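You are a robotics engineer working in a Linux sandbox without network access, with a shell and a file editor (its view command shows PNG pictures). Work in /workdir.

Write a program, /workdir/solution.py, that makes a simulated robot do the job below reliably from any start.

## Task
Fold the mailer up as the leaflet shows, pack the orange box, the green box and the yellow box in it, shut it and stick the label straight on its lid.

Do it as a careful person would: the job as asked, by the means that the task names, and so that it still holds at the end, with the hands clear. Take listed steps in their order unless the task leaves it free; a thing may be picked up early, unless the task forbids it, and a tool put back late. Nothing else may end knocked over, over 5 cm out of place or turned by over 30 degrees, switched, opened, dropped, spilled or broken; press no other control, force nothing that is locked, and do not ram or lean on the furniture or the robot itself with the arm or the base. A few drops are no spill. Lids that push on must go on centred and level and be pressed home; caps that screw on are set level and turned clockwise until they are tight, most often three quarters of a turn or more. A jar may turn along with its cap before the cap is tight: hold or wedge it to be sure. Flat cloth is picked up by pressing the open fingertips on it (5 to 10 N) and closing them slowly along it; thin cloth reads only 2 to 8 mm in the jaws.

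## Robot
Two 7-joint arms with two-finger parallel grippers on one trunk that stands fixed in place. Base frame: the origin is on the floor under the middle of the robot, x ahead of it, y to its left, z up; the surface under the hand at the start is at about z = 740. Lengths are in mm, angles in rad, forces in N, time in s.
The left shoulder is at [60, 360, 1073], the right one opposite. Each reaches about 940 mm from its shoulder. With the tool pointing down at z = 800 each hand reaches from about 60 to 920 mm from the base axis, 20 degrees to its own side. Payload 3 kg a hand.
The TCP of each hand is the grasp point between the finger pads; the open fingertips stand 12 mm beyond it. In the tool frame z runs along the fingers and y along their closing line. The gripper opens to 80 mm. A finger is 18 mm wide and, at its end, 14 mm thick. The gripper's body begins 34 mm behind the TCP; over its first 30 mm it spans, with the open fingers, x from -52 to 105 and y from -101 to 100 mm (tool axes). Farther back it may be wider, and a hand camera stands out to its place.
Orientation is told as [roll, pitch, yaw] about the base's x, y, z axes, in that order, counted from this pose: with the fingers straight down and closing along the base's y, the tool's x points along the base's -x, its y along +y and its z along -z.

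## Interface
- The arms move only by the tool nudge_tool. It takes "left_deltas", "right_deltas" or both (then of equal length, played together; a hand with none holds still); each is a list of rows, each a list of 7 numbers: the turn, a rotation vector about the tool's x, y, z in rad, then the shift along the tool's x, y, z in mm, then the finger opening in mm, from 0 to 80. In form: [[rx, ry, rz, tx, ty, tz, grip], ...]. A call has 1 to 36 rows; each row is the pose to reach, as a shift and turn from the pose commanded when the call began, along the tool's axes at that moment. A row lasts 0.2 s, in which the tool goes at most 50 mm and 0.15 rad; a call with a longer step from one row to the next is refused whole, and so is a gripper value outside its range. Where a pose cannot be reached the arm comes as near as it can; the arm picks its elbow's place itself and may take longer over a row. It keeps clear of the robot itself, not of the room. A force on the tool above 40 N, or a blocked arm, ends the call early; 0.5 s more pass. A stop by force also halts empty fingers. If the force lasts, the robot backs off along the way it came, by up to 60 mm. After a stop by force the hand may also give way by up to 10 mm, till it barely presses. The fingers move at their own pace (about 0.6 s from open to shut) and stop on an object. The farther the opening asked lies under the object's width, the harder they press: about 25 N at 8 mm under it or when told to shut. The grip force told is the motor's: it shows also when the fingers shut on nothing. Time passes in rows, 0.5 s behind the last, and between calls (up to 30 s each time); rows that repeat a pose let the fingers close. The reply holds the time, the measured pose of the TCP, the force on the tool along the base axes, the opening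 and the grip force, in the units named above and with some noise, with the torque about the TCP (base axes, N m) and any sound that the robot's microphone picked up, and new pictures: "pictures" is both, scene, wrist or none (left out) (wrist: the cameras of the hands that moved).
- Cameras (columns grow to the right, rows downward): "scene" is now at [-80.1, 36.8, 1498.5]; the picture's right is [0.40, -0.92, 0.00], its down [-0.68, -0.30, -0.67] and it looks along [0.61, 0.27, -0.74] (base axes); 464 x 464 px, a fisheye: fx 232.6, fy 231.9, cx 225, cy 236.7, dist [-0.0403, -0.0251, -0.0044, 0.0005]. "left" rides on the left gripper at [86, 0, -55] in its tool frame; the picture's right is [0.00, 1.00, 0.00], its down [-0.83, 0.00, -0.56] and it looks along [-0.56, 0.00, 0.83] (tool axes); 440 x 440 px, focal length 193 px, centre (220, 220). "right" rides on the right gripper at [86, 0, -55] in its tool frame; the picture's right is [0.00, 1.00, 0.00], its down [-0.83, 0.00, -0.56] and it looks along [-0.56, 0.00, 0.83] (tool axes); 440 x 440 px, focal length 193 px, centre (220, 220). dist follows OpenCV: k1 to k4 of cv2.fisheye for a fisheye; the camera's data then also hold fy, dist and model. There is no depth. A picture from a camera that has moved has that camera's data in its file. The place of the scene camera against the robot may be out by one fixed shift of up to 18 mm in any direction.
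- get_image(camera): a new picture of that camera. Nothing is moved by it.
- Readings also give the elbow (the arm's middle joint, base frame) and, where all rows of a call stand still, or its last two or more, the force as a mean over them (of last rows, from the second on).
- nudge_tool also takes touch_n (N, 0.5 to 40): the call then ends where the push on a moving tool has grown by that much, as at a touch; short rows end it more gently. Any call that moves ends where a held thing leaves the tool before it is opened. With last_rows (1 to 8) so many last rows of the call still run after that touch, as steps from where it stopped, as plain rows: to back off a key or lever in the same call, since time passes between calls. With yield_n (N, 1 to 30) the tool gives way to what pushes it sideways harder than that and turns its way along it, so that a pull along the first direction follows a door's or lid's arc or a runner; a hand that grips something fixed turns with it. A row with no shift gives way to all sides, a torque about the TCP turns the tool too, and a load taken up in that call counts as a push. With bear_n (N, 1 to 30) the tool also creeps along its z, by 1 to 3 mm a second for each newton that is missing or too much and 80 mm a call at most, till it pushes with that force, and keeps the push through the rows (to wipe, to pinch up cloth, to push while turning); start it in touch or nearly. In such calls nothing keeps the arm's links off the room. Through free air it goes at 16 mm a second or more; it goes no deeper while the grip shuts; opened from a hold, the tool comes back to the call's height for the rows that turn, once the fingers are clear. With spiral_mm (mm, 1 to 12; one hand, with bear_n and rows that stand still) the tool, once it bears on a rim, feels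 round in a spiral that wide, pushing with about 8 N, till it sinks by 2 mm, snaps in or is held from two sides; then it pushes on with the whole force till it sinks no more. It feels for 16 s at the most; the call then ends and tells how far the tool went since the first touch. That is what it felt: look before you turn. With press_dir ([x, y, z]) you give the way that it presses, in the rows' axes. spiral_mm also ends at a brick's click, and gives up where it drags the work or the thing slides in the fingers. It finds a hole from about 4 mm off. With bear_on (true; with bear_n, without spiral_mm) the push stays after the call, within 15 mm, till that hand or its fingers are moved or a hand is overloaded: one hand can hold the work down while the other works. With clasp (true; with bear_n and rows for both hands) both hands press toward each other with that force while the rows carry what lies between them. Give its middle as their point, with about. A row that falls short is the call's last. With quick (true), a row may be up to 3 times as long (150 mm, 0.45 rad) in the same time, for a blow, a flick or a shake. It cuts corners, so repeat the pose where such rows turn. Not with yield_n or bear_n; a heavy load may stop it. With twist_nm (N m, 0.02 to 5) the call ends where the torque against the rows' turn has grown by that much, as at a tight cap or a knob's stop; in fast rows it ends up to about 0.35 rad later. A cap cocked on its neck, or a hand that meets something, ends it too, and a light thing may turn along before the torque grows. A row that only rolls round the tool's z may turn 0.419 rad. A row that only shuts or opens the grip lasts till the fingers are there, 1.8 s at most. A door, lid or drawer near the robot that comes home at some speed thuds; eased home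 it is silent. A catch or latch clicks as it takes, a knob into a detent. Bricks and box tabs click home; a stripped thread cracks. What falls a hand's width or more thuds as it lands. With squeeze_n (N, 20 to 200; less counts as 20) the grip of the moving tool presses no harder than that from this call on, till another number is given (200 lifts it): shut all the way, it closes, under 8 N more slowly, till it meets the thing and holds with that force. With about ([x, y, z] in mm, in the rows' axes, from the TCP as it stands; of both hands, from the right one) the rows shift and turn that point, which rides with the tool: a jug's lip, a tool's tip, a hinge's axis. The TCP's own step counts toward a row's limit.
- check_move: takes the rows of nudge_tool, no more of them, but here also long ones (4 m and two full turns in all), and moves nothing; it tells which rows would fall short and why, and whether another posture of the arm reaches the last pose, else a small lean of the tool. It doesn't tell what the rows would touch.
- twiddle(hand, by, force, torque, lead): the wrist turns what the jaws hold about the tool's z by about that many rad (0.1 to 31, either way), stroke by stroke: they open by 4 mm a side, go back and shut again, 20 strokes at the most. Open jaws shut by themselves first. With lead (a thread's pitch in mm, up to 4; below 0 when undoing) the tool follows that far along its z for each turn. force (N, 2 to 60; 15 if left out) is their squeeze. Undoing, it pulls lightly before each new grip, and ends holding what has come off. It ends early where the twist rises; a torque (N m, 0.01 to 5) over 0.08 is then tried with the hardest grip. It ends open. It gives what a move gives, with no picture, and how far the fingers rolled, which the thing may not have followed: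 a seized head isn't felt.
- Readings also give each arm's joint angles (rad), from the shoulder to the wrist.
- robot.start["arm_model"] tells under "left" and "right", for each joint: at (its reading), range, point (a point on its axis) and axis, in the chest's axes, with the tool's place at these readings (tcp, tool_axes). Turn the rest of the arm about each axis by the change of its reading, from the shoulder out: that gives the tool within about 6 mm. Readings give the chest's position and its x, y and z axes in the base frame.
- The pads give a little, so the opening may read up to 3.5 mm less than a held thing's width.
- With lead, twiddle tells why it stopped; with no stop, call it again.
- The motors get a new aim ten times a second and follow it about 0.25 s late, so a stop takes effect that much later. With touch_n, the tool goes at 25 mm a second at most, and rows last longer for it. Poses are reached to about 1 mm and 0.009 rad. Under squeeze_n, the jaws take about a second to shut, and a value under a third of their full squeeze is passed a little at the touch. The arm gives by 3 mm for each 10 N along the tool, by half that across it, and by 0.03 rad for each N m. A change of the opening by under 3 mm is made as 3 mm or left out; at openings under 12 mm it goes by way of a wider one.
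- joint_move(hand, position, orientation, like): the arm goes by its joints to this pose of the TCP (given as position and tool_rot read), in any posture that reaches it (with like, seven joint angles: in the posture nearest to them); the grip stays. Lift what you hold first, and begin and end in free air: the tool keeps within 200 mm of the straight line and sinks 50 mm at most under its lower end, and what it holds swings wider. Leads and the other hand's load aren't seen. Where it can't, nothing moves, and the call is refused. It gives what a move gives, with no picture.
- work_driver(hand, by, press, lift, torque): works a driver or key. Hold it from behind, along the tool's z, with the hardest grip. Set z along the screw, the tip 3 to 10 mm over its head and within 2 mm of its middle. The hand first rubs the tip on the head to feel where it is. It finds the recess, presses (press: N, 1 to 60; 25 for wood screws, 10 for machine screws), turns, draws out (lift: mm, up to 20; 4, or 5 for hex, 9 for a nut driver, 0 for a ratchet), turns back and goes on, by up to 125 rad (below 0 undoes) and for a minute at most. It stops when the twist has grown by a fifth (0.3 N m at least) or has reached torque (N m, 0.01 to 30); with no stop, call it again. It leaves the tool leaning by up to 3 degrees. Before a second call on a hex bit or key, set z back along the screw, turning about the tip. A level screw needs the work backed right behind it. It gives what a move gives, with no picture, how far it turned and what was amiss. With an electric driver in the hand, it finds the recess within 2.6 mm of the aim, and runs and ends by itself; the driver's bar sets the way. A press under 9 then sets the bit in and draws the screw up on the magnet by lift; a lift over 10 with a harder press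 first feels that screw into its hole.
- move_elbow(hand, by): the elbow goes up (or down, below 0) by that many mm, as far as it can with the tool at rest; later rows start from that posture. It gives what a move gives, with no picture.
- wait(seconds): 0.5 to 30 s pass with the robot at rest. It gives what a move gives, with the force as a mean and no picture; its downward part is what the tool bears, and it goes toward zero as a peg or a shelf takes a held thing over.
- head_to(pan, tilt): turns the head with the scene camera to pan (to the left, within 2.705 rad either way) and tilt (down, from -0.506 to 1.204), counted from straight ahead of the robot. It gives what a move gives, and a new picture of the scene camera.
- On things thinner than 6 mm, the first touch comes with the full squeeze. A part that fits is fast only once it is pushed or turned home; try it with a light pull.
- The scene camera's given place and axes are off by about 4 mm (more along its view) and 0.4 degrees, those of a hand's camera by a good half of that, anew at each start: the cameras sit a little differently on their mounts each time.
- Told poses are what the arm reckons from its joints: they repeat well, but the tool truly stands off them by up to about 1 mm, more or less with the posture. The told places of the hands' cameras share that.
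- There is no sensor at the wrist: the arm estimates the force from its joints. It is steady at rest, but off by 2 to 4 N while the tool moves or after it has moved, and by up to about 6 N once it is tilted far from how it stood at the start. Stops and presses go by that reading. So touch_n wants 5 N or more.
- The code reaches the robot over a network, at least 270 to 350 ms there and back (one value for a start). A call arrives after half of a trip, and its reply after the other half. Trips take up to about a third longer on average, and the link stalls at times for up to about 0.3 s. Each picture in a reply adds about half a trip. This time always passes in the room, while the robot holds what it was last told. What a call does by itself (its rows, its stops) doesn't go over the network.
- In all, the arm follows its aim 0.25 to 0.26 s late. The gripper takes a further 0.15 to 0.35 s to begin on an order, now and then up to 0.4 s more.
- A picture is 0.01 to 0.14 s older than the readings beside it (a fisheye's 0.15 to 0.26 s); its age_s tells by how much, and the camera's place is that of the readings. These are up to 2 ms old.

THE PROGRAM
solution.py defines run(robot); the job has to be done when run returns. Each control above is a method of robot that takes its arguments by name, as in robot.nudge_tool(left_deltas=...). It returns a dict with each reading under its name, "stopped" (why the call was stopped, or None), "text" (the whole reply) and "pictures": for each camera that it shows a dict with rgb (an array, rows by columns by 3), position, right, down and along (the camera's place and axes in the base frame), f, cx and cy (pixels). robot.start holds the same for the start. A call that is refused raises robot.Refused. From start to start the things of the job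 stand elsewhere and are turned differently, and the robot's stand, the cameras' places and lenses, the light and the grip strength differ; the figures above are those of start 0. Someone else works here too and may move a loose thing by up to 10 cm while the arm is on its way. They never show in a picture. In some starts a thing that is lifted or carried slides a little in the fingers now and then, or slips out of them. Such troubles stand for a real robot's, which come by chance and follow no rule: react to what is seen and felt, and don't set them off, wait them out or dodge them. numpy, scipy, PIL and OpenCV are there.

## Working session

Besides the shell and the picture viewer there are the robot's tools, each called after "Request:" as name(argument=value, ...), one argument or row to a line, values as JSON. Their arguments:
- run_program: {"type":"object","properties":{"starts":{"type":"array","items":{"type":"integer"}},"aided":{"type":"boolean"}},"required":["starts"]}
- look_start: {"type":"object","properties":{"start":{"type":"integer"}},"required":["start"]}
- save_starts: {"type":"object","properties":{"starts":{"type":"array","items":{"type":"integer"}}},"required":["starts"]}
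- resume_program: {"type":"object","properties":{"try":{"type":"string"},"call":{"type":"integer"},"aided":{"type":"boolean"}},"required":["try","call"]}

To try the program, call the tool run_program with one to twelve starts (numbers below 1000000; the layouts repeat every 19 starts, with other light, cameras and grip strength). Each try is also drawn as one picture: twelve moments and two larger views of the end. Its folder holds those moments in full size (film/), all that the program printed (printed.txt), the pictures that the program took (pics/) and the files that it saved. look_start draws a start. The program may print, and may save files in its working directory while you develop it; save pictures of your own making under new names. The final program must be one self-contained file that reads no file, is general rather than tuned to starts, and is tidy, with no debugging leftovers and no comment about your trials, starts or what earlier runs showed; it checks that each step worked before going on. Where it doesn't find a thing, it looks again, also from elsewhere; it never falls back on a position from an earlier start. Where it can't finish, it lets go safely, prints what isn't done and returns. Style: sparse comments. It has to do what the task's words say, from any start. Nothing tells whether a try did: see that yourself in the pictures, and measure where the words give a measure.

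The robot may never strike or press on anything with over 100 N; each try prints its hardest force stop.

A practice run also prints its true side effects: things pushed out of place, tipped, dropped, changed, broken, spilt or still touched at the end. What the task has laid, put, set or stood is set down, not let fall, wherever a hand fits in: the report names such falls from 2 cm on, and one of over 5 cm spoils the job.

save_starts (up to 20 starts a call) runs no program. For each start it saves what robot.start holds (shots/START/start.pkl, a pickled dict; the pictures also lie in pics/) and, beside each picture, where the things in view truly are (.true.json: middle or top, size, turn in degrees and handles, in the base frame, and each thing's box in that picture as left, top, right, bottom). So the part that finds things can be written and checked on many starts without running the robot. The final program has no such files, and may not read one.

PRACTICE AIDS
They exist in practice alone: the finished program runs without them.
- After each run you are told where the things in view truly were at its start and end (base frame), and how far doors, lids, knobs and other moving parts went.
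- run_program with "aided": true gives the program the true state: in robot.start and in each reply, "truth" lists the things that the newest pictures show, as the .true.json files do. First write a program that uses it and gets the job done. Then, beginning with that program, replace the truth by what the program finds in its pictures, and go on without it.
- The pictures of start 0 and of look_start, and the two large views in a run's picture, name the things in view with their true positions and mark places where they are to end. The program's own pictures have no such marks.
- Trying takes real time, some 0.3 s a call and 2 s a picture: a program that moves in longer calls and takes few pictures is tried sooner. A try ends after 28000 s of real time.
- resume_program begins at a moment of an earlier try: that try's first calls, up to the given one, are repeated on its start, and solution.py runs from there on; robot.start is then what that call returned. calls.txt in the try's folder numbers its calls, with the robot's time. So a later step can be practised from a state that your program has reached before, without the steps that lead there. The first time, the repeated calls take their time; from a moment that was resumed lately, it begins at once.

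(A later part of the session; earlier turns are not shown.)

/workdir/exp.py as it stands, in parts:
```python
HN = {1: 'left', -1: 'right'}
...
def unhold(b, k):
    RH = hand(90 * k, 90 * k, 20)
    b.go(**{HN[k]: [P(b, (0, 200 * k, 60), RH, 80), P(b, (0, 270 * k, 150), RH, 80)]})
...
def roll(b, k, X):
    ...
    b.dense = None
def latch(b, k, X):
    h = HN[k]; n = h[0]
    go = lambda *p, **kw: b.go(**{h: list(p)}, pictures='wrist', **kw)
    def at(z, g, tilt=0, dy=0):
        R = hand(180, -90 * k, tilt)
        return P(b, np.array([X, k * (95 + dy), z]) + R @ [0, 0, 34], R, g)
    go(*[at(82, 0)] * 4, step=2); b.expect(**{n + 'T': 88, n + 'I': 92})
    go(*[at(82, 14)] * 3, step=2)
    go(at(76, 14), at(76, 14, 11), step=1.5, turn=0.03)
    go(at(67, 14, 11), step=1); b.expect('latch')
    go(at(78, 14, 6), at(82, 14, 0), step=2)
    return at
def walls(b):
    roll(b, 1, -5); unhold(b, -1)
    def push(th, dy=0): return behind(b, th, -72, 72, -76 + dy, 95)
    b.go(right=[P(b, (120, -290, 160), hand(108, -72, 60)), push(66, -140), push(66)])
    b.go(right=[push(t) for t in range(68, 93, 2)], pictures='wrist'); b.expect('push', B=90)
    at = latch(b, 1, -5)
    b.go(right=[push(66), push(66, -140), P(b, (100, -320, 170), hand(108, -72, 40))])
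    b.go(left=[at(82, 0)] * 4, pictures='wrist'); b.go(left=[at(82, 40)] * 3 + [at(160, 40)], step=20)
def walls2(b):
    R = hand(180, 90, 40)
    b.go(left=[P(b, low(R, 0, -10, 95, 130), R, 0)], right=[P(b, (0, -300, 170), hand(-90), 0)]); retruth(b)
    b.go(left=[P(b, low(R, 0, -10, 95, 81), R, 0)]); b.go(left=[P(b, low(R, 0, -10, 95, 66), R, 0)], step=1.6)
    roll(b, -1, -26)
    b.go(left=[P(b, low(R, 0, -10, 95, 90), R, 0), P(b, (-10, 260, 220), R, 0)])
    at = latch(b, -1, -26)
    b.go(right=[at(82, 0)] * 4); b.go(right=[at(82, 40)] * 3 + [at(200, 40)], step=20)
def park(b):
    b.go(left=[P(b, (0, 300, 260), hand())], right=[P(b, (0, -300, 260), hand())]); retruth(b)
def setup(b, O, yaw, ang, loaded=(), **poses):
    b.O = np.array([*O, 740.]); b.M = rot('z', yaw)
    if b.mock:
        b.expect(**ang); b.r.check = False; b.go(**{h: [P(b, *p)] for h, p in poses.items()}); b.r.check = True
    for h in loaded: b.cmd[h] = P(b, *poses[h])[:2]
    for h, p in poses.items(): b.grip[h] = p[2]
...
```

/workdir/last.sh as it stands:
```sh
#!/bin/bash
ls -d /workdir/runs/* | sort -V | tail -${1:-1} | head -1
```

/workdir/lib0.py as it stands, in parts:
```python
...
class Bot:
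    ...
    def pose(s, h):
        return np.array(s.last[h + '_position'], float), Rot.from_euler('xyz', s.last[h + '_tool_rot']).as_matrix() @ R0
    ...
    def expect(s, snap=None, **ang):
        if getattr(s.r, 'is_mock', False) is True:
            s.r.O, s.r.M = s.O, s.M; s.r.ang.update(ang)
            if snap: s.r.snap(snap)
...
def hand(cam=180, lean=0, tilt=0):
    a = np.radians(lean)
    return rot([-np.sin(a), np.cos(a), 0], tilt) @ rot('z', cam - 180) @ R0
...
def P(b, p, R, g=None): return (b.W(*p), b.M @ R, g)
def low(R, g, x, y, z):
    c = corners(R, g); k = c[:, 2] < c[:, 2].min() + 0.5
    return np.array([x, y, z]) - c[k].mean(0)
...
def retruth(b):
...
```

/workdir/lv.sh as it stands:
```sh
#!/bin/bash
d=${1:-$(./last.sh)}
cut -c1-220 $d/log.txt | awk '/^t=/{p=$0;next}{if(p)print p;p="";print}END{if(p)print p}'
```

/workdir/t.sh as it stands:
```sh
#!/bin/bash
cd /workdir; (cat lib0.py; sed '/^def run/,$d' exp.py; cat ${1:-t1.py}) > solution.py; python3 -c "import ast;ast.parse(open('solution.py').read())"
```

```bash
cd /workdir && ./lv.sh
```

```text
t=301 l(-5,95,45) e(0.3,0.4,3.2) F(-1,3,7) w15 r(77,-83,99) e(-0.2,0.3,0.0) F(6,1,-0) w0  
     B=85.7 F=88.5 M=([500.0, 66.0, 743.0], -94.0, 1) lBE=90.0 lFE=90.0 lI=123.5 lO=90.3 lT=49.6 lW=-3.6 rBE=84.8 rW=39.1
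t=303 l(-4,95,45) e(0.7,0.2,5.8) F(-3,5,15) w15 r(77,-83,99) e(-0.3,0.3,0.1) F(6,1,-1) w0  
     B=85.9 F=88.5 M=([500.0, 66.0, 743.0], -94.0, 1) lBE=90.0 lFE=90.0 lI=122.0 lO=90.3 lT=51.2 lW=-3.6 rBE=84.8 rW=39.1
t=305 l(-4,95,44) e(0.9,-0.4,8.4) F(-5,5,23) w16 r(77,-83,99) e(-0.5,0.4,0.3) F(6,2,-0) w0  
     B=86.2 F=88.5 M=([501.0, 66.0, 743.0], -94.0, 1) lBE=89.9 lFE=89.9 lI=114.4 lO=90.3 lT=58.6 lW=-3.6 rBE=84.8 rW=39.1
t=307 l(-4,95,44) e(1.2,0.2,8.0) F(-2,6,22) w10 r(77,-83,99) e(-0.2,0.3,0.2) F(6,1,0) w0  
     B=87.8 F=88.5 M=([503.0, 63.0, 743.0], -93.0, 1) lBE=89.9 lFE=89.9 lI=114.2 lO=90.3 lT=65.7 lW=-3.6 rBE=84.7 rW=39.8
t=309 l(-4,95,44) e(1.3,0.1,11.0) F(-6,7,30) w10 r(77,-83,99) e(-0.4,0.3,0.2) F(6,1,-0) w0  
     B=88.2 F=88.5 M=([503.0, 63.0, 743.0], -93.0, 1) lBE=89.9 lFE=89.9 lI=114.2 lO=90.3 lT=65.7 lW=-3.6 rBE=84.7 rW=40.0
t=311 l(-4,95,44) e(1.5,-2.7,10.6) F(-6,1,28) w10 r(77,-83,98) e(-0.2,-0.1,-0.3) F(7,1,-3) w0  
     B=88.4 F=88.5 M=([503.0, 63.0, 743.0], -93.0, 1) lBE=90.0 lFE=90.0 lI=109.9 lO=90.3 lT=70.1 lW=-3.6 rBE=84.7 rW=40.5
t=314 l(-3,95,43) e(1.9,2.1,10.2) F(-2,9,27) w10 r(77,-83,99) e(-0.3,0.5,0.4) F(7,2,1) w0  
     B=89.4 F=88.5 M=([504.0, 62.0, 744.0], -93.0, 1) lBE=89.6 lFE=89.6 lI=111.1 lO=90.0 lT=68.9 lW=-3.6 rBE=84.7 rW=40.1
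t=315 l(-3,94,43) e(2.0,-0.9,10.2) F(-2,3,24) w10 r(77,-83,99) e(-0.3,0.1,-0.1) F(7,0,-2) w0  
     B=89.8 F=88.5 M=([505.0, 62.0, 743.0], -92.0, 1) lBE=89.9 lFE=89.9 lI=108.4 lO=90.3 lT=71.7 lW=-3.6 rBE=84.7 rW=40.4
```

```bash
cd /workdir && cat > t1.py <<'E'
def run(robot):
    b = Bot(robot); RH = hand(-90, -90, 20)
    setup(b, (505.8, 64), 0, {}, ['right'], right=(low(RH, 80, 0, -190, -7), RH, 80)); b.grip['left'] = 24
    b.cmd['right'] = (b.cmd['right'][0] + [-4.3 + 0, 2.3, 0], b.cmd['right'][1])
    k = 1; X = -5
    go = lambda *p, **kw: b.go(left=list(p), pictures='wrist', **kw)
    def at(z, g, tilt=0, dy=0):
        R = hand(180, -90 * k, tilt)
        return P(b, np.array([X, k * (95 + dy), z]) + R @ [0, 0, 34], R, g)
    go(*[at(82, 0)] * 4, step=2)
    go(at(69, 0), step=1.5)
    for i in range(4):
        go(at(69, 0, 5), turn=0.03)
        go(at(69, 0, -3), turn=0.03)
    go(at(69, 0, 0), turn=0.03)
E
./t.sh
```

```text
(no output)
```

Request:
resume_program(
  try="043_start0",
  call=84,
  aided=true,
)

```text
start 0: the program ran to its end; ended at 307 s after 11 calls; force stops 0; side effects: sk box right inner is still touched; sk box left side is still touched; sk box left inner is still touched; sk box left roll is still touched; picture: runs/045_start0/film.png
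truly, at the start (base frame, mm): mailer middle [523.0, 65.0, 741.0], turned -95.0 degrees; orange box middle [584.0, -273.0, 756.0], turned -84.0 degrees; mailer inside top [527.0, 64.0, 743.0], turned -95.0 degrees; green box middle [668.0, -269.0, 756.0], turned -91.0 degrees; yellow box middle [752.0, -264.0, 756.0], turned -85.0 degrees; label middle [661.0, 444.0, 815.0], turned -91.0 degrees; mailer left back ear middle [629.0, 179.0, 741.0], turned to 0.0 degrees (shut 90.0, open 0.0); mailer left outer wall middle [534.0, 199.0, 741.0], turned to 0.0 degrees (shut 90.0, open 0.0); mailer left wall top middle [537.0, 239.0, 741.0], turned to 0.0 degrees (shut 90.0, open 0.0); mailer left inner wall middle [540.0, 278.0, 741.0], turned to 0.0 degrees (shut 90.0, open 0.0); mailer left lid wing middle [726.0, 163.0, 741.0], turned to 0.0 degrees (shut 90.0, open 0.0); mailer right inner wall middle [506.0, -149.0, 741.0], turned to 0.0 degrees (shut 90.0, open 0.0); mailer back wall middle [621.0, 57.0, 741.0], turned to -0.0 degrees (shut 90.0, open 0.0); service kit board middle [669.0, -268.0, 744.0], turned -87.0 degrees; mailer left front ear middle [437.0, 195.0, 741.0], turned to -0.0 degrees (shut 90.0, open 0.0); mailer right wall top middle [509.0, -110.0, 741.0], turned to 0.0 degrees (shut 90.0, open 0.0)
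truly, at the end (base frame, mm): mailer middle [508.0, 65.0, 741.0], turned -90.0 degrees; mailer inside top [512.0, 65.0, 743.0], turned -90.0 degrees; mailer left inner wall middle [509.0, 157.0, 780.0], turned to 102.1 degrees (shut 90.0, open 0.0); mailer left outer wall middle [509.0, 163.0, 778.0], turned to 90.2 degrees (shut 90.0, open 0.0); mailer right wall top middle [507.0, -110.0, 741.0], turned to -0.9 degrees (shut 90.0, open 0.0); mailer left front ear middle [474.0, 160.0, 777.0], turned to 89.8 degrees (shut 90.0, open 0.0); mailer left wall top middle [509.0, 160.0, 815.0], turned to 78.1 degrees (shut 90.0, open 0.0); mailer right inner wall middle [506.0, -149.0, 741.0], turned to 1.0 degrees (shut 90.0, open 0.0); mailer right outer wall middle [507.0, -70.0, 741.0], turned to -0.0 degrees (shut 90.0, open 0.0); mailer right front ear middle [473.0, -31.0, 777.0], turned to 86.5 degrees (shut 90.0, open 0.0); mailer right back ear middle [544.0, -33.0, 779.0], turned to 84.8 degrees (shut 90.0, open 0.0); mailer front wall middle [446.0, 66.0, 778.0], turned to 88.5 degrees (shut 90.0, open 0.0); mailer back wall middle [573.0, 65.0, 778.0], turned to 85.0 degrees (shut 90.0, open 0.0); mailer right lid wing middle [564.0, -46.0, 875.0], turned to 32.1 degrees (shut 90.0, open 0.0); mailer lid middle [580.0, 65.0, 874.0], turned to 1.2 degrees (shut 90.0, open 0.0); service kit board middle [669.0, -268.0, 744.0], turned -87.0 degrees
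truly, parts that move: mailer left back ear turns from 90 (shut) to 0 (open) degrees: 0 at the start, -6.9 to 147 on the way, 89.8 at the end; mailer left outer wall turns from 90 (shut) to 0 (open) degrees: 0 at the start, -1.2 to 90.4 on the way, 90.2 at the end; mailer left wall top turns from 90 (shut) to 0 (open) degrees: 0 at the start, -0.9 to 78.3 on the way, 78.1 at the end; mailer left inner wall turns from 90 (shut) to 0 (open) degrees: 0 at the start, 0 to 135.7 on the way, 102.1 at the end; mailer left lid wing turns from 90 (shut) to 0 (open) degrees: 0 at the start, -3.6 to 0 on the way, -3.6 at the end; mailer right inner wall turns from 90 (shut) to 0 (open) degrees: 0 at the start, 0 to 2.4 on the way, 1 at the end; mailer back wall turns from 90 (shut) to 0 (open) degrees: -0 at the start, -0 to 87.9 on the way, 85 at the end; mailer left front ear turns from 90 (shut) to 0 (open) degrees: -0 at the start, -30.3 to 147.5 on the way, 89.8 at the end
```

```bash
cd /workdir && ./lv.sh
```

```text
t=284 l(-5,96,48) e(0.2,0.9,-0.4) F(0,-4,1) w9 r(2,-184,17) e(6.1,-0.7,9.8) F(0,-3,24) w80  
     B=85.1 F=88.5 M=([508.0, 65.0, 742.0], -90.0, 0) lBE=90.0 lFE=90.0 lI=123.3 lO=90.4 lT=55.8 rBE=84.8 rFE=86.5
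t=287 l(-4,96,45) e(1.0,1.1,9.8) F(-7,-1,29) w9 r(2,-184,17) e(6.1,-0.7,9.9) F(2,-3,23) w80  
     B=85.1 F=88.5 M=([508.0, 65.0, 742.0], -90.0, 0) lBE=90.0 lFE=90.0 lI=119.6 lO=90.3 lT=60.1 rBE=84.8 rFE=86.5
t=289 l(-4,96,44) e(1.2,-2.0,9.4) F(-5,-6,25) w10 r(2,-184,17) e(6.1,-0.7,9.9) F(2,-3,23) w80  
     B=85.1 F=88.5 M=([508.0, 65.0, 741.0], -90.0, 0) lBE=89.9 lFE=89.9 lI=117.0 lO=90.3 lT=62.8 rBE=84.8 rFE=86.5
t=291 l(-4,97,44) e(1.4,3.8,8.9) F(-6,4,25) w9 r(2,-184,17) e(6.1,-0.6,9.9) F(2,-3,24) w80  
     B=85.1 F=88.5 M=([508.0, 65.0, 744.0], -90.0, 1) lBE=89.9 lFE=89.9 lI=117.8 lO=90.3 lT=61.9 rBE=84.8 rFE=86.5 rI=2.3 rO=-5.2
t=294 l(-4,96,44) e(1.4,-2.1,8.7) F(-1,-7,21) w10 r(2,-184,17) e(6.2,-0.6,9.9) F(1,-2,24) w80  
     B=85.1 F=88.5 M=([508.0, 65.0, 741.0], -90.0, 0) lBE=89.9 lFE=89.9 lI=112.2 lO=90.3 lT=67.7 rBE=84.8 rFE=86.5
t=296 l(-3,97,44) e(1.6,3.8,8.7) F(-0,4,24) w9 r(2,-184,17) e(6.2,-0.4,9.9) F(2,-3,24) w80  
     B=85.1 F=88.5 M=([508.0, 65.0, 744.0], -90.0, 2) lBE=89.7 lFE=89.7 lI=113.2 lO=90.1 lT=66.7 rBE=84.8 rFE=86.5 rI=2.4 rO=-5.5
t=298 l(-3,96,43) e(1.6,-2.0,8.2) F(-1,-8,21) w10 r(2,-184,17) e(6.2,-0.5,9.9) F(2,-3,24) w80  
     B=85.1 F=88.5 M=([508.0, 65.0, 741.0], -90.0, 0) lBE=89.9 lFE=89.9 lI=107.3 lO=90.3 lT=72.8 rBE=84.8 rFE=86.5
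t=300 l(-3,97,43) e(1.7,3.7,8.1) F(-3,5,24) w9 r(2,-184,17) e(6.2,-0.4,9.9) F(2,-3,24) w80  
     B=85.1 F=88.5 M=([508.0, 65.0, 744.0], -90.0, 1) lBE=89.6 lFE=89.6 lI=107.9 lO=89.9 lT=72.3 rBE=84.8 rFE=86.5 rI=2.0 rO=-4.5
t=303 l(-3,96,43) e(1.9,-1.8,7.7) F(-2,-7,18) w10 r(2,-184,17) e(6.2,-0.4,9.9) F(2,-2,23) w80  
     B=85.1 F=88.5 M=([508.0, 65.0, 741.0], -90.0, 0) lBE=90.0 lFE=90.0 lI=101.9 lO=90.3 lT=78.3 rBE=84.8 rFE=86.5
t=305 l(-3,97,42) e(1.9,4.0,7.4) F(-3,5,22) w9 r(2,-184,17) e(6.2,-0.3,9.9) F(2,-3,23) w80  
     B=85.0 F=88.5 M=([508.0, 65.0, 744.0], -90.0, 1) lBE=89.5 lFE=89.6 lI=102.6 lO=89.8 lT=77.6 rBE=84.8 rFE=86.5 rI=1.9 rO=-4.4
t=306 l(-3,96,42) e(1.8,1.2,7.5) F(-2,0,20) w9 r(2,-184,17) e(6.2,-0.4,9.9) F(2,-2,23) w80  
     B=85.0 F=88.5 M=([508.0, 65.0, 741.0], -90.0, 0) lBE=89.8 lFE=89.8 lI=102.2 lO=90.2 lT=78.1 rBE=84.8 rFE=86.5
```

```bash
cd /workdir
cat runs/043_start0/calls.txt | sed -n 91,120p | tr '\n' ';'; grep -n "" runs/031_start0/log.txt | cut -c1-200 | tail -22
```

```text
91 305.7 s nudge_tool;92 308.6 s nudge_tool;93 310.5 s nudge_tool;94 312.8 s nudge_tool;95 315.7 s nudge_tool;96 322.0 s nudge_tool;97 322.4 s get_image;98 323.9 s nudge_tool;99 326.9 s nudge_tool;100 328.9 s nudge_tool;101 332.2 s nudge_tool;102 337.2 s nudge_tool;103 342.2 s nudge_tool;104 345.7 s nudge_tool;105 349.3 s nudge_tool;106 352.4 s nudge_tool;107 354.7 s nudge_tool;108 357.3 s nudge_tool;109 359.6 s nudge_tool;110 361.4 s nudge_tool;111 365.4 s nudge_tool;112 368.9 s nudge_tool;113 371.8 s nudge_tool;114 373.6 s nudge_tool;115 376.8 s nudge_tool;116 379.6 s nudge_tool;117 380.0 s get_image;50:t=221 l(-1,265,20) e(-0.7,0.3,-0.4) F(0,1,-0) w0 r(2,-186,17) e(2.1,-0.6,9.9) F(-4,-1,25) w80  
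51:t=224 l(0,256,12) e(0.1,6.1,0.4) F(1,15,-0) w0 r(3,-187,17) e(2.7,-1.8,9.8) F(-2,-4,24) w80  
52:t=229 l(-0,226,69) e(-0.0,2.0,0.2) F(2,4,-1) w0 r(3,-188,17) e(2.8,-2.1,9.8) F(-2,-4,24) w80  
53:     B=84.4 F=91.5 M=([508.0, 66.0, 741.0], -89.0, 0) lBE=79.8 lFE=83.7 lI=26.9 lO=2.6 lT=26.8 rBE=73.0 rFE=91.5 rW=32.1
54:t=234 l(-6,164,93) e(-0.7,0.6,0.6) F(2,5,0) w0 r(3,-187,17) e(3.2,-1.8,9.8) F(-2,-3,25) w80  
55:     B=84.2 F=89.0 M=([510.0, 67.0, 741.0], -89.0, 0) lBE=79.8 lFE=83.9 lI=35.4 lO=34.7 lT=38.9 rBE=73.0 rFE=91.4 rW=32.1
56:t=237 l(-6,143,74) e(-0.6,1.0,0.8) F(3,2,2) w70 r(3,-187,17) e(3.2,-1.8,9.9) F(-1,-3,24) w80  
57:     B=81.0 F=87.2 M=([510.0, 67.0, 741.0], -89.0, 0) lBE=83.1 lFE=86.3 lI=33.9 lO=62.1 lT=44.9 rBE=73.0 rFE=91.4 rW=32.1
58:t=241 l(-6,89,81) e(-0.7,0.5,0.4) F(2,0,1) w42 r(3,-187,17) e(3.2,-1.8,9.9) F(-1,-2,24) w80  
59:     M=([510.0, 67.0, 741.0], -89.0, 0) lBE=90.9 lFE=89.5 lI=32.0 lO=89.0 lT=62.1 rBE=73.0 rFE=91.4
60:t=244 l(-5,80,46) e(-0.1,0.2,0.1) F(3,0,1) w42 r(3,-187,17) e(3.2,-1.8,9.9) F(0,-3,24) w80  
61:     B=80.4 F=87.0 M=([510.0, 67.0, 741.0], -89.0, 0) lBE=89.2 lFE=89.4 lI=80.7 lO=88.5 lT=64.5 rBE=73.0 rW=32.1
62:t=247 l(-6,92,46) e(-0.6,-2.1,-0.2) F(4,-5,-2) w16 r(3,-186,17) e(3.2,-0.7,9.9) F(-0,-2,24) w80  
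63:     B=81.1 F=87.0 M=([510.0, 68.0, 743.0], -89.0, 1) lBE=89.6 lFE=89.5 lI=111.0 lO=89.6 lT=59.9 rBE=73.0 rO=-2.2 rW=32.1
64:t=250 l(-6,95,45) e(-0.7,-0.3,-0.7) F(1,-2,-1) w9 r(3,-186,17) e(3.2,-0.6,9.9) F(0,-1,24) w80  
65:     B=81.9 F=87.0 M=([510.0, 68.0, 742.0], -89.0, 0) lBE=90.0 lFE=89.9 lI=119.2 lO=90.3 lT=60.4 rBE=73.0 rW=32.1
66:t=253 l(-6,95,121) e(-1.4,0.2,-0.7) F(2,0,-2) w40 r(3,-186,17) e(3.2,-0.6,9.9) F(0,-1,24) w80  
67:     B=82.0 F=87.0 M=([510.0, 68.0, 742.0], -89.0, 0) lBE=80.5 lFE=84.5 lI=66.6 lO=50.6 lT=34.9 rBE=73.0 rFE=91.4
68:t=255 l(-6,95,121) e(-0.6,0.2,-1.1) F(2,-0,-1) w40 r(1,-270,150) e(0.9,-0.2,-0.1) F(2,0,-1) w80  
69:t=259 l(-1,300,260) e(-0.7,-0.3,-0.4) F(1,-0,0) w40 r(1,-300,261) e(0.9,0.1,0.7) F(-2,1,-1) w80  
70:frame [508.2  66.8 740. ] 0.9
71:     M=([508.0, 67.0, 741.0], -89.0, 0) lBE=80.4 lFE=84.5 lI=66.5 lO=50.5 lT=34.8 rBE=73.0 rW=32.1
```

```bash
cd /workdir && grep -n "^t=25[0-9]\|^t=26[0-9]\|^t=32[0-9]\|^t=33[0-9]" runs/043_start0/log.txt | cut -c1-200; cat > t1.py <<'E'
def run(robot):
    b = Bot(robot)
    setup(b, (506.2, 58.6), -0.1, {}); b.grip = {'left': 0, 'right': 24}
    b.cmd['left'] = (b.cmd['left'][0] - [0.8, 0.5, 6.7], b.cmd['left'][1])
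    k = -1; X = -26
    go = lambda *p, **kw: b.go(right=list(p), pictures='wrist', **kw)
    def at(z, g, tilt=0, dy=3):
        R = hand(180, -90 * k, tilt)
        return P(b, np.array([X, k * (95 - 3), z]) + R @ [0, 0, 34], R, g)
    go(*[at(82, 0)] * 4, step=2)
    for i in range(3):
        go(at(82, 0, 6), turn=0.05)
        go(at(82, 0, -4), turn=0.05)
    go(at(82, 0, 0), turn=0.03)
E
./t.sh
```

```text
62:t=256 l(-1,265,20) e(-1.0,-0.1,0.1) F(2,0,-1) w0 r(1,-185,17) e(2.7,-2.5,10.0) F(-4,-7,26) w80  
63:t=259 l(-1,257,12) e(-1.2,7.0,0.1) F(2,18,-1) w0 r(1,-186,17) e(2.9,-3.2,10.0) F(-2,-8,24) w80  
64:t=264 l(-1,226,69) e(-0.7,1.5,0.7) F(0,4,0) w0 r(1,-186,17) e(3.0,-3.5,10.0) F(-2,-8,24) w80  
66:t=269 l(-6,164,93) e(-0.7,0.5,0.3) F(2,2,-1) w0 r(2,-186,17) e(3.2,-3.0,10.0) F(-0,-6,24) w80  
94:t=322 l(-10,92,148) e(-0.3,0.1,0.0) F(3,1,-1) w0 r(-0,-300,170) e(-0.2,0.0,-0.4) F(0,0,0) w0  
97:t=324 l(-11,92,99) e(-0.6,0.2,-0.1) F(1,1,0) w0 r(-0,-294,170) e(-0.4,0.2,-0.2) F(-1,0,-1) w0  
98:t=327 l(-11,92,91) e(-0.7,-0.3,7.2) F(-3,1,23) w0 r(-1,-295,170) e(-0.6,0.1,-0.1) F(-1,0,-1) w0  
99:t=329 l(-11,92,91) e(-0.6,-0.4,6.9) F(-3,0,22) w0 r(-0,-265,20) e(-0.4,0.3,-0.4) F(-0,-0,1) w0  
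100:t=332 l(-10,94,91) e(0.3,1.8,6.4) F(-1,4,21) w0 r(0,-255,13) e(0.1,-5.1,0.6) F(-2,-14,4) w0  
101:t=337 l(-9,93,91) e(0.7,1.4,6.5) F(0,3,20) w0 r(-0,-225,69) e(-0.2,-0.8,0.3) F(0,-2,2) w0  
```

Request:
resume_program(
  try="043_start0",
  call=107,
  aided=true,
)

```text
start 0: the program ran to its end; ended at 371 s after 8 calls; force stops 0; side effects: sk box right side is still touched; sk box right inner is still touched; sk box left inner is still touched; sk box right dust is still touched; picture: runs/046_start0/film.png
truly, at the start (base frame, mm): mailer middle [523.0, 65.0, 741.0], turned -95.0 degrees; orange box middle [584.0, -273.0, 756.0], turned -84.0 degrees; mailer inside top [527.0, 64.0, 743.0], turned -95.0 degrees; green box middle [668.0, -269.0, 756.0], turned -91.0 degrees; yellow box middle [752.0, -264.0, 756.0], turned -85.0 degrees; label middle [661.0, 444.0, 815.0], turned -91.0 degrees; mailer left back ear middle [629.0, 179.0, 741.0], turned to 0.0 degrees (shut 90.0, open 0.0); mailer left outer wall middle [534.0, 199.0, 741.0], turned to 0.0 degrees (shut 90.0, open 0.0); mailer left wall top middle [537.0, 239.0, 741.0], turned to 0.0 degrees (shut 90.0, open 0.0); mailer left inner wall middle [540.0, 278.0, 741.0], turned to 0.0 degrees (shut 90.0, open 0.0); mailer left lid wing middle [726.0, 163.0, 741.0], turned to 0.0 degrees (shut 90.0, open 0.0); mailer right inner wall middle [506.0, -149.0, 741.0], turned to 0.0 degrees (shut 90.0, open 0.0); mailer back wall middle [621.0, 57.0, 741.0], turned to -0.0 degrees (shut 90.0, open 0.0); service kit board middle [669.0, -268.0, 744.0], turned -87.0 degrees; mailer left front ear middle [437.0, 195.0, 741.0], turned to -0.0 degrees (shut 90.0, open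 0.0); mailer right wall top middle [509.0, -110.0, 741.0], turned to 0.0 degrees (shut 90.0, open 0.0)
truly, at the end (base frame, mm): mailer middle [507.0, 58.0, 741.0], turned -90.0 degrees; orange box middle [584.0, -273.0, 756.0], turned -84.0 degrees; mailer inside top [511.0, 58.0, 743.0], turned -90.0 degrees; green box middle [668.0, -269.0, 756.0], turned -91.0 degrees; yellow box middle [752.0, -264.0, 756.0], turned -85.0 degrees; label middle [661.0, 444.0, 815.0], turned -91.0 degrees; mailer right front ear middle [472.0, -36.0, 777.0], turned to 89.7 degrees (shut 90.0, open 0.0); mailer right inner wall middle [506.0, -33.0, 780.0], turned to 100.7 degrees (shut 90.0, open 0.0); mailer left inner wall middle [508.0, 168.0, 811.0], turned to 83.2 degrees (shut 90.0, open 0.0); mailer right outer wall middle [506.0, -40.0, 778.0], turned to 90.1 degrees (shut 90.0, open 0.0); mailer right wall top middle [506.0, -36.0, 815.0], turned to 79.6 degrees (shut 90.0, open 0.0); mailer left front ear middle [473.0, 156.0, 777.0], turned to 85.9 degrees (shut 90.0, open 0.0); mailer left wall top middle [508.0, 203.0, 802.0], turned to 35.6 degrees (shut 90.0, open 0.0); mailer left outer wall middle [508.0, 180.0, 770.0], turned to 50.8 degrees (shut 90.0, open 0.0); mailer left back ear middle [544.0, 152.0, 778.0], turned to 91.6 degrees (shut 90.0, open 0.0); mailer front wall middle [445.0, 59.0, 778.0], turned to 88.7 degrees (shut 90.0, open 0.0)
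truly, parts that move: mailer left back ear turns from 90 (shut) to 0 (open) degrees: 0 at the start, 0 to 100.8 on the way, 91.6 at the end; mailer left outer wall turns from 90 (shut) to 0 (open) degrees: 0 at the start, 0 to 90.4 on the way, 50.8 at the end; mailer left wall top turns from 90 (shut) to 0 (open) degrees: 0 at the start, 0 to 69.4 on the way, 35.6 at the end; mailer left inner wall turns from 90 (shut) to 0 (open) degrees: 0 at the start, 0 to 123.4 on the way, 83.2 at the end; mailer left lid wing turns from 90 (shut) to 0 (open) degrees: 0 at the start, -3.7 to 0 on the way, -3.7 at the end; mailer right inner wall turns from 90 (shut) to 0 (open) degrees: 0 at the start, 0 to 111.5 on the way, 100.7 at the end; mailer back wall turns from 90 (shut) to 0 (open) degrees: -0 at the start, -0 to 89.4 on the way, 86.3 at the end; mailer left front ear turns from 90 (shut) to 0 (open) degrees: -0 at the start, -0 to 98.3 on the way, 85.9 at the end
```

```bash
cd /workdir && ./lv.sh
```

```text
t=357 l(-9,92,91) e(1.0,-0.3,6.6) F(1,0,19) w0 r(-25,-94,50) e(1.1,-2.4,2.2) F(-2,-2,4) w9  
     F=88.6 M=([507.0, 59.0, 741.0], -90.0, 0) lBE=95.8 lFE=91.6 lI=83.0 lO=51.9 lT=35.6 rFE=89.6 rI=110.0 rO=90.0 rT=70.1 rW=104.1
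t=359 l(-9,92,91) e(0.9,0.2,6.5) F(1,1,20) w0 r(-25,-94,51) e(0.9,1.3,2.4) F(0,8,0) w10  
     B=86.3 F=88.6 M=([507.0, 59.0, 742.0], -90.0, 0) lFE=89.6 lI=83.1 lO=51.6 lT=35.6 rFE=89.7 rI=104.0 rO=90.1 rT=76.3 rW=109.8
t=361 l(-9,92,91) e(1.0,0.1,6.5) F(1,1,20) w0 r(-25,-95,50) e(1.2,-5.1,2.0) F(-1,-6,8) w10  
     B=86.3 F=88.7 M=([507.0, 59.0, 741.0], -90.0, 0) lBE=93.2 lFE=88.0 lI=83.1 lO=51.4 lT=35.6 rFE=89.6 rI=111.5 rO=90.0 rT=68.5 rW=98.7
t=363 l(-9,92,91) e(0.9,0.2,6.6) F(0,1,20) w0 r(-25,-95,50) e(1.2,1.0,1.8) F(1,8,1) w10  
     B=86.3 F=88.7 M=([507.0, 59.0, 742.0], -90.0, 0) lFE=87.1 lI=83.1 lO=51.2 lT=35.6 rFE=89.7 rI=101.8 rO=90.2 rT=78.5 rW=110.1
t=364 l(-9,92,91) e(0.9,0.1,6.6) F(1,1,20) w0 r(-25,-95,50) e(1.3,-5.2,1.9) F(-2,-6,7) w10  
     B=86.3 F=88.7 M=([507.0, 59.0, 741.0], -90.0, 0) lBE=92.1 lFE=86.4 lI=83.2 lO=51.1 lT=35.6 rFE=89.6 rI=110.5 rO=90.0 rT=69.6 rW=98.7
t=367 l(-9,92,91) e(0.9,0.3,6.6) F(1,1,19) w0 r(-25,-95,50) e(1.1,1.0,1.6) F(1,7,1) w10  
     B=86.3 F=88.7 M=([507.0, 59.0, 742.0], -90.0, 0) lFE=86.1 lI=83.2 lO=51.0 lT=35.6 rFE=89.8 rI=100.7 rO=90.2 rT=79.6 rW=110.4
t=368 l(-9,92,91) e(0.9,0.2,6.6) F(0,1,19) w0 r(-25,-95,49) e(1.0,-5.4,1.0) F(-1,-5,4) w10  ['heard: click, click']
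     B=86.3 F=88.7 M=([507.0, 58.0, 741.0], -90.0, 0) lBE=91.6 lFE=85.9 lI=83.2 lO=50.9 lT=35.6 rFE=89.6 rI=100.9 rO=89.7 rT=79.4 rW=98.3
t=370 l(-9,92,91) e(0.9,0.3,6.5) F(1,1,19) w0 r(-25,-95,49) e(1.0,-2.7,0.9) F(-1,-2,2) w9  
     F=88.7 M=([507.0, 58.0, 741.0], -90.0, 0) lBE=91.6 lFE=85.9 lI=83.2 lO=50.8 lT=35.6 rFE=89.7 rI=100.7 rO=90.1 rT=79.6 rW=103.5
```

```bash
cd /workdir && python3 - <<'E'
s=open('exp.py').read()
a=s.index('def latch'); z=s.index('def park')
s=s[:a]+'''def latch(b, k, X):
    h = HN[k]; n = h[0]
    go = lambda *p, **kw: b.go(**{h: list(p)}, pictures='wrist', **kw)
    def at(z, g, tilt=0):
        R = hand(180, -90 * k, tilt)
        return P(b, np.array([X, k * 94, z]) + R @ [0, 0, 34], R, g)
    go(*[at(82, 0)] * 4, step=2); b.expect(**{n + 'T': 88, n + 'I': 92})
    for i in range(4):
        if b.last[h + '_width'] < 12: break
        go(at(82, 0, 6), at(82, 0, -4), at(82, 0, 0), turn=0.05)
    go(at(70, 0), step=1.6)
    for i in range(12):
        if 'click' in b.last['text'] or b.mock: break
        go(at(70, 0, 6), at(70, 0, -4), at(70, 0, 0), turn=0.05)
    go(at(70, 0, 4), at(70, 0, 0), at(76, 0, 0), step=2, turn=0.05)
    b.cmd[h] = b.pose(h)
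    b.go(**{h: [(None, None, 36)] * 3 + [at(140, 36)]}, step=20)
def walls(b):
    roll(b, 1, -5); latch(b, 1, -5); unhold(b, -1)
def walls2(b):
    R = hand(180, 90, 40)
    b.go(left=[P(b, low(R, 0, -10, 95, 130), R, 0)], right=[P(b, (0, -300, 170), hand(-90), 0)]); retruth(b)
    b.go(left=[P(b, low(R, 0, -10, 95, 81), R, 0)]); b.go(left=[P(b, low(R, 0, -10, 95, 67), R, 0)], step=1.6)
    roll(b, -1, -35); latch(b, -1, -35)
    b.go(left=[P(b, low(R, 0, -10, 95, 90), R, 0), P(b, (-10, 260, 220), R, 0)])
'''+s[z:]
open('exp.py','w').write(s)
E
cat > t1.py <<'E'
def run(robot):
    b = Bot(robot); RH = hand(-90, -90, 20)
    setup(b, (505.8, 64), 0, {}, ['right'], right=(low(RH, 80, 0, -190, -7), RH, 80)); b.grip['left'] = 24
    b.cmd['right'] = (b.cmd['right'][0] + [-4.3 + 4.3, 2.3 - 2.3, 0] + np.array([505 - 505.8, 67 - 64, 0]) * [1, 1, 0], b.cmd['right'][1])
    latch(b, 1, -5); unhold(b, -1); walls2(b); park(b)
E
./t.sh; grep frame runs/043_start0/log.txt
```

```text
frame [503.  67. 740.] 0.4
frame [505.8  64.  740. ] 0.0
frame [506.2  58.6 740. ] -0.1
frame [505.3  64.7 740. ] 2.7
```

```bash
cd /workdir && cat > t1.py <<'E'
def run(robot):
    b = Bot(robot); RH = hand(-90, -90, 20)
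    setup(b, (505.8, 64), 0, {}); b.grip = {'left': 24, 'right': 80}
    b.cmd['right'] = (b.cmd['right'][0] - [3.4, -2.3, 9.8], RH)
    latch(b, 1, -5); unhold(b, -1); walls2(b); park(b)
E
./t.sh
```

```text
(no output)
```

Request:
resume_program(
  try="043_start0",
  call=84,
  aided=true,
)

```text
start 0: the program ran to its end; ended at 397 s after 42 calls; force stops 0; side effects: none; picture: runs/047_start0/film.png
truly, at the start (base frame, mm): mailer middle [523.0, 65.0, 741.0], turned -95.0 degrees; orange box middle [584.0, -273.0, 756.0], turned -84.0 degrees; mailer inside top [527.0, 64.0, 743.0], turned -95.0 degrees; green box middle [668.0, -269.0, 756.0], turned -91.0 degrees; yellow box middle [752.0, -264.0, 756.0], turned -85.0 degrees; label middle [661.0, 444.0, 815.0], turned -91.0 degrees; mailer left back ear middle [629.0, 179.0, 741.0], turned to 0.0 degrees (shut 90.0, open 0.0); mailer left outer wall middle [534.0, 199.0, 741.0], turned to 0.0 degrees (shut 90.0, open 0.0); mailer left wall top middle [537.0, 239.0, 741.0], turned to 0.0 degrees (shut 90.0, open 0.0); mailer left inner wall middle [540.0, 278.0, 741.0], turned to 0.0 degrees (shut 90.0, open 0.0); mailer left lid wing middle [726.0, 163.0, 741.0], turned to 0.0 degrees (shut 90.0, open 0.0); mailer right inner wall middle [506.0, -149.0, 741.0], turned to 0.0 degrees (shut 90.0, open 0.0); mailer back wall middle [621.0, 57.0, 741.0], turned to -0.0 degrees (shut 90.0, open 0.0); service kit board middle [669.0, -268.0, 744.0], turned -87.0 degrees; mailer left front ear middle [437.0, 195.0, 741.0], turned to -0.0 degrees (shut 90.0, open 0.0); mailer right wall top middle [509.0, -110.0, 741.0], turned to 0.0 degrees (shut 90.0, open 0.0)
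truly, at the end (base frame, mm): mailer middle [507.0, 72.0, 741.0], turned -90.0 degrees; orange box middle [584.0, -273.0, 756.0], turned -84.0 degrees; mailer inside top [511.0, 72.0, 743.0], turned -90.0 degrees; green box middle [668.0, -269.0, 756.0], turned -91.0 degrees; yellow box middle [752.0, -264.0, 756.0], turned -85.0 degrees; label middle [661.0, 444.0, 815.0], turned -91.0 degrees; mailer left lid wing middle [573.0, 186.0, 875.0], turned to -3.8 degrees (shut 90.0, open 0.0); mailer right lid wing middle [544.0, -19.0, 875.0], turned to 82.5 degrees (shut 90.0, open 0.0); mailer left wall top middle [507.0, 167.0, 815.0], turned to 87.5 degrees (shut 90.0, open 0.0); mailer right wall top middle [507.0, -23.0, 815.0], turned to 81.0 degrees (shut 90.0, open 0.0); mailer left outer wall middle [507.0, 170.0, 778.0], turned to 89.6 degrees (shut 90.0, open 0.0); label feeder middle [687.0, 444.0, 777.0], turned -91.0 degrees; mailer left inner wall middle [507.0, 163.0, 779.0], turned to 91.9 degrees (shut 90.0, open 0.0); mailer left front ear middle [473.0, 167.0, 777.0], turned to 89.5 degrees (shut 90.0, open 0.0); mailer tuck flap middle [574.0, 72.0, 967.0], turned to -0.9 degrees (shut 90.0, open 0.0); mailer right outer wall middle [507.0, -27.0, 778.0], turned to 89.7 degrees (shut 90.0, open 0.0)
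truly, parts that move: mailer left back ear turns from 90 (shut) to 0 (open) degrees: 0 at the start, 0 to 90.1 on the way, 90.1 at the end; mailer left outer wall turns from 90 (shut) to 0 (open) degrees: 0 at the start, 0 to 90.4 on the way, 89.6 at the end; mailer left wall top turns from 90 (shut) to 0 (open) degrees: 0 at the start, 0 to 88.5 on the way, 87.5 at the end; mailer left inner wall turns from 90 (shut) to 0 (open) degrees: 0 at the start, 0 to 135.7 on the way, 91.9 at the end; mailer left lid wing turns from 90 (shut) to 0 (open) degrees: 0 at the start, -3.8 to 0 on the way, -3.8 at the end; mailer right inner wall turns from 90 (shut) to 0 (open) degrees: 0 at the start, 0 to 135.1 on the way, 98.4 at the end; mailer back wall turns from 90 (shut) to 0 (open) degrees: -0 at the start, -0 to 89.2 on the way, 89.2 at the end; mailer left front ear turns from 90 (shut) to 0 (open) degrees: -0 at the start, -0 to 90.1 on the way, 89.5 at the end
```

```bash
cd /workdir && ./lv.sh
```

```text
t=284 l(-5,96,47) e(-0.1,1.7,-0.8) F(0,-1,2) w9 r(2,-184,17) e(3.4,-1.5,9.8) F(0,-4,24) w80  
     B=85.1 F=88.5 M=([507.0, 65.0, 742.0], -90.0, 0) lBE=90.0 lFE=90.0 lI=123.3 lO=90.4 lT=55.7 rBE=84.8 rFE=86.5 rW=32.1
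t=286 l(-4,96,46) e(0.6,1.9,9.7) F(-9,2,29) w9 r(2,-184,17) e(3.4,-1.5,9.9) F(2,-3,23) w80  
     B=85.1 F=88.5 M=([507.0, 65.0, 741.0], -90.0, 0) lBE=90.0 lFE=90.0 lI=119.7 lO=90.3 lT=59.9 rBE=84.8 rFE=86.5 rW=32.1
t=289 l(-4,96,44) e(0.7,1.9,8.2) F(-6,1,23) w9 r(2,-184,17) e(3.4,-1.5,9.9) F(2,-4,23) w80  
     B=85.1 F=88.5 M=([508.0, 65.0, 741.0], -90.0, 0) lBE=89.9 lFE=89.9 lI=117.2 lO=90.3 lT=62.6 rBE=84.8 rFE=86.5 rW=32.1
t=292 l(-4,96,44) e(1.1,1.9,7.9) F(-3,2,21) w9 r(2,-184,17) e(3.5,-1.5,9.9) F(2,-4,23) w80  
     B=85.1 F=88.5 M=([508.0, 65.0, 741.0], -90.0, 0) lBE=89.9 lFE=89.9 lI=115.3 lO=90.3 lT=64.6 rBE=84.8 rFE=86.5 rW=32.1
t=295 l(-4,96,44) e(1.4,1.9,7.8) F(-2,3,20) w9 r(2,-184,17) e(3.5,-1.5,9.9) F(2,-3,23) w80  
     B=85.1 F=88.5 M=([508.0, 65.0, 741.0], -90.0, 0) lBE=89.9 lFE=89.9 lI=112.5 lO=90.3 lT=67.4 rBE=84.8 rFE=86.5 rW=32.1
t=298 l(-4,96,43) e(1.5,1.9,7.4) F(-2,1,20) w9 r(2,-184,17) e(3.5,-1.5,9.9) F(2,-3,24) w80  
     B=85.1 F=88.5 M=([508.0, 65.0, 741.0], -90.0, 0) lBE=89.8 lFE=89.8 lI=109.2 lO=90.2 lT=70.9 rBE=84.8 rFE=86.5 rW=32.1
t=301 l(-3,96,43) e(1.8,1.8,6.7) F(-2,2,17) w9 r(2,-184,17) e(3.5,-1.4,9.9) F(2,-3,24) w80  
     B=85.0 F=88.5 M=([508.0, 65.0, 741.0], -90.0, 0) lBE=89.9 lFE=89.8 lI=106.4 lO=90.3 lT=73.7 rBE=84.8 rFE=86.5 rW=32.1
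t=304 l(-3,96,42) e(1.9,1.8,6.4) F(-2,2,19) w9 r(2,-184,17) e(3.5,-1.4,9.9) F(2,-3,24) w80  
     B=85.0 F=88.5 M=([508.0, 65.0, 741.0], -90.0, 0) lBE=89.9 lFE=89.9 lI=103.2 lO=90.3 lT=77.1 rBE=84.8 rFE=86.5 rW=32.1
t=307 l(-3,96,42) e(2.1,1.8,6.3) F(-2,2,17) w9 r(2,-184,17) e(3.5,-1.4,9.9) F(2,-3,23) w80  ['heard: click, click']
     B=87.4 F=88.5 M=([508.0, 65.0, 741.0], -90.0, 0) lBE=89.9 lFE=89.9 lI=99.8 lO=90.3 lT=80.5 rBE=84.8 rFE=86.5 rW=32.1
t=309 l(-4,96,42) e(0.8,2.5,0.2) F(1,2,1) w9 r(2,-184,17) e(3.5,-1.1,9.8) F(1,-3,24) w80  
     B=87.5 F=88.5 M=([507.0, 65.0, 742.0], -90.0, 0) lBE=89.6 lFE=89.6 lI=99.0 lO=89.7 lT=81.3 rBE=84.8 rFE=86.5 rW=32.1
t=317 l(-10,92,148) e(0.5,0.0,-0.4) F(3,-0,-2) w0 r(2,-301,170) e(1.9,-0.8,0.1) F(0,-0,-0) w0  
frame [506.4  64.4 740. ] -0.3
     B=87.9 F=88.5 M=([506.0, 64.0, 741.0], -90.0, 0) lBE=89.5 lFE=89.6 lI=99.0 lO=89.7 lT=80.3
t=332 l(-9,94,92) e(1.5,2.3,6.5) F(2,3,19) w0 r(1,-225,69) e(1.1,-1.0,0.3) F(1,-3,0) w0  
     B=88.0 F=88.6 M=([507.0, 68.0, 741.0], -90.0, 0) lFE=90.1 lI=95.6 lO=90.4 lT=84.7 rBE=84.7 rI=32.0 rO=2.9
t=337 l(-8,94,92) e(1.6,2.0,6.5) F(1,3,20) w0 r(-35,-164,92) e(0.1,-0.6,-0.0) F(0,-2,0) w0  
     M=([507.0, 68.0, 741.0], -91.0, 0) lBE=90.1 lFE=90.1 lI=95.4 lO=90.4 lT=84.9 lW=-3.6 rFE=86.5 rI=59.4 rO=29.8 rT=21.7
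t=340 l(-8,94,92) e(1.6,1.9,6.4) F(3,3,18) w0 r(-34,-146,76) e(0.6,-3.9,2.3) F(1,-9,5) w70  
     M=([506.0, 68.0, 741.0], -91.0, 0) lBE=90.1 lFE=90.0 lI=94.3 lO=90.4 lT=86.1 lW=-3.7 rFE=86.5 rI=63.5 rO=54.6 rT=22.2
t=344 l(-8,94,92) e(1.7,2.2,6.4) F(2,3,18) w0 r(-36,-90,81) e(-0.6,-1.5,0.5) F(0,-1,0) w43  
     M=([507.0, 68.0, 741.0], -91.0, 0) lBE=90.1 lFE=90.0 lI=93.8 lO=90.4 lT=86.5 rBE=88.4 rFE=88.8 rI=84.9 rO=81.1 rT=21.0
t=347 l(-8,94,92) e(1.8,2.1,6.4) F(3,3,18) w0 r(-36,-81,48) e(-0.6,-1.1,0.7) F(-1,-0,3) w43  
     F=88.6 M=([507.0, 68.0, 741.0], -91.0, 0) lBE=90.1 lFE=90.0 lI=93.8 lO=90.4 lT=86.5 rFE=89.5 rI=126.7 rO=88.8 rT=19.8
t=349 l(-8,92,92) e(1.8,0.2,6.5) F(2,1,17) w0 r(-35,-88,47) e(0.1,1.3,0.4) F(-0,6,-0) w26  
     F=88.6 M=([507.0, 66.0, 741.0], -90.0, 0) lFE=90.0 lI=93.4 lO=90.3 lT=87.0 rFE=90.1 rI=135.1 rO=90.4 rT=24.6 rW=105.5
t=352 l(-8,91,91) e(1.6,-0.5,6.2) F(2,-1,17) w0 r(-35,-94,48) e(-0.1,-0.4,-0.2) F(2,4,0) w9  
     F=88.7 M=([507.0, 65.0, 742.0], -90.0, 0) lFE=89.6 lI=92.0 lO=89.7 lT=88.4 rFE=90.0 rI=124.1 rO=90.4 rT=54.5 rW=100.6
t=354 l(-8,91,92) e(1.6,-0.7,6.3) F(4,-1,16) w0 r(-35,-95,47) e(-0.1,-0.6,10.7) F(-7,-5,26) w9  
     F=88.7 M=([507.0, 65.0, 741.0], -90.0, 0) lFE=89.5 lI=92.0 lO=89.7 lT=88.4 rFE=90.0 rI=119.9 rO=90.4 rT=59.7 rW=100.5
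t=357 l(-8,91,92) e(1.6,-0.6,6.3) F(2,-1,16) w0 r(-35,-94,45) e(0.3,-0.4,9.3) F(-6,-4,21) w9  
     F=88.8 M=([507.0, 65.0, 741.0], -90.0, 0) lFE=89.5 lI=92.0 lO=89.6 lT=88.4 rFE=90.0 rI=119.1 rO=90.3 rT=60.6 rW=100.4
t=360 l(-8,91,92) e(1.6,-0.7,6.3) F(4,-1,16) w0 r(-35,-95,45) e(0.3,-0.5,8.7) F(-5,-4,20) w9  
     F=88.8 M=([507.0, 65.0, 741.0], -90.0, 0) lFE=89.6 lI=91.9 lO=89.7 lT=88.4 rFE=89.9 rI=116.4 rO=90.3 rT=63.4 rW=99.9
t=363 l(-8,91,92) e(1.6,-0.6,6.3) F(3,-0,17) w0 r(-34,-95,44) e(0.5,-0.5,8.5) F(-3,-3,18) w9  
     F=88.8 M=([507.0, 65.0, 741.0], -90.0, 0) lFE=89.6 lI=91.9 lO=89.7 lT=88.4 rFE=89.9 rI=115.1 rO=90.3 rT=64.7 rW=100.0
t=366 l(-8,91,92) e(1.6,-0.5,6.3) F(3,-1,16) w0 r(-34,-95,44) e(0.7,-0.5,8.4) F(-4,-3,19) w9  
     F=88.8 M=([507.0, 65.0, 741.0], -90.0, 0) lFE=89.5 lI=91.9 lO=89.6 lT=88.4 rFE=89.9 rI=114.0 rO=90.3 rT=65.9 rW=100.2
t=369 l(-8,91,92) e(1.6,-0.6,6.3) F(3,-1,16) w0 r(-34,-95,44) e(0.8,-0.5,8.3) F(-5,-3,18) w9  
     F=88.8 M=([508.0, 65.0, 741.0], -90.0, 0) lFE=89.6 lI=91.9 lO=89.7 lT=88.4 rFE=89.9 rI=112.4 rO=90.3 rT=67.6 rW=100.5
t=372 l(-8,91,92) e(1.6,-0.5,6.3) F(3,-0,16) w0 r(-34,-95,44) e(1.0,-0.5,8.3) F(-4,-3,20) w9  
     F=88.8 M=([508.0, 65.0, 741.0], -90.0, 0) lFE=89.6 lI=91.9 lO=89.7 lT=88.4 rFE=89.9 rI=111.4 rO=90.3 rT=68.6 rW=100.3
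t=375 l(-8,91,92) e(1.6,-0.6,6.3) F(3,-0,16) w0 r(-34,-95,44) e(1.1,-0.5,8.2) F(-2,-4,18) w9  
     F=88.8 M=([508.0, 65.0, 741.0], -90.0, 0) lFE=89.6 lI=91.9 lO=89.8 lT=88.5 rFE=89.9 rI=110.1 rO=90.3 rT=69.9 rW=100.2
t=378 l(-8,91,91) e(1.6,-0.7,6.2) F(4,-1,16) w0 r(-34,-95,44) e(1.1,-0.5,8.1) F(-4,-3,18) w9  
     F=88.8 M=([508.0, 65.0, 741.0], -90.0, 0) lFE=89.6 lI=91.9 lO=89.9 lT=88.5 rFE=89.9 rI=108.3 rO=90.3 rT=71.8 rW=100.5
t=381 l(-8,91,91) e(1.6,-0.6,6.2) F(3,-0,16) w0 r(-34,-95,44) e(1.2,-0.5,8.0) F(-2,-3,16) w9  
     F=88.9 M=([508.0, 65.0, 741.0], -90.0, 0) lFE=89.6 lI=91.9 lO=89.8 lT=88.5 rFE=89.8 rI=107.2 rO=90.2 rT=72.9 rW=100.4
t=384 l(-8,91,91) e(1.6,-0.6,6.2) F(3,-1,16) w0 r(-34,-95,44) e(1.3,-0.5,7.8) F(-0,-1,17) w9  
     F=88.9 M=([508.0, 65.0, 741.0], -90.0, 0) lFE=89.6 lI=91.9 lO=89.9 lT=88.5 rFE=89.8 rI=105.6 rO=90.2 rT=74.5 rW=100.5
t=386 l(-8,91,91) e(1.6,-0.6,6.2) F(3,-0,16) w0 r(-34,-94,43) e(1.3,-0.3,7.0) F(1,-2,14) w9  ['heard: click, click']
     F=89.2 M=([508.0, 65.0, 741.0], -90.0, 0) lFE=89.6 lI=91.8 lO=89.9 lT=88.5 rFE=89.9 rI=99.5 rO=90.3 rT=80.8 rW=100.6
t=389 l(-8,91,91) e(1.6,-0.6,6.2) F(2,-0,16) w0 r(-34,-95,43) e(1.1,-0.7,1.0) F(3,0,2) w9  
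     F=89.2 M=([507.0, 65.0, 741.0], -90.0, 0) lFE=89.6 lI=91.8 lO=89.9 lT=88.5 rFE=89.6 rI=98.4 rO=89.7 rT=82.0 rW=101.6
t=396 l(2,301,259) e(1.6,1.0,-1.3) F(2,-0,-1) w0 r(1,-301,258) e(0.9,-0.8,-1.8) F(-1,-0,0) w36  
frame [507.   71.7 740. ] 0.0
     M=([507.0, 72.0, 741.0], -90.0, 0) lFE=89.5 lI=91.9 lO=89.6 lT=87.5 lW=-3.8 rO=89.7 rT=81.0 rW=82.5
```

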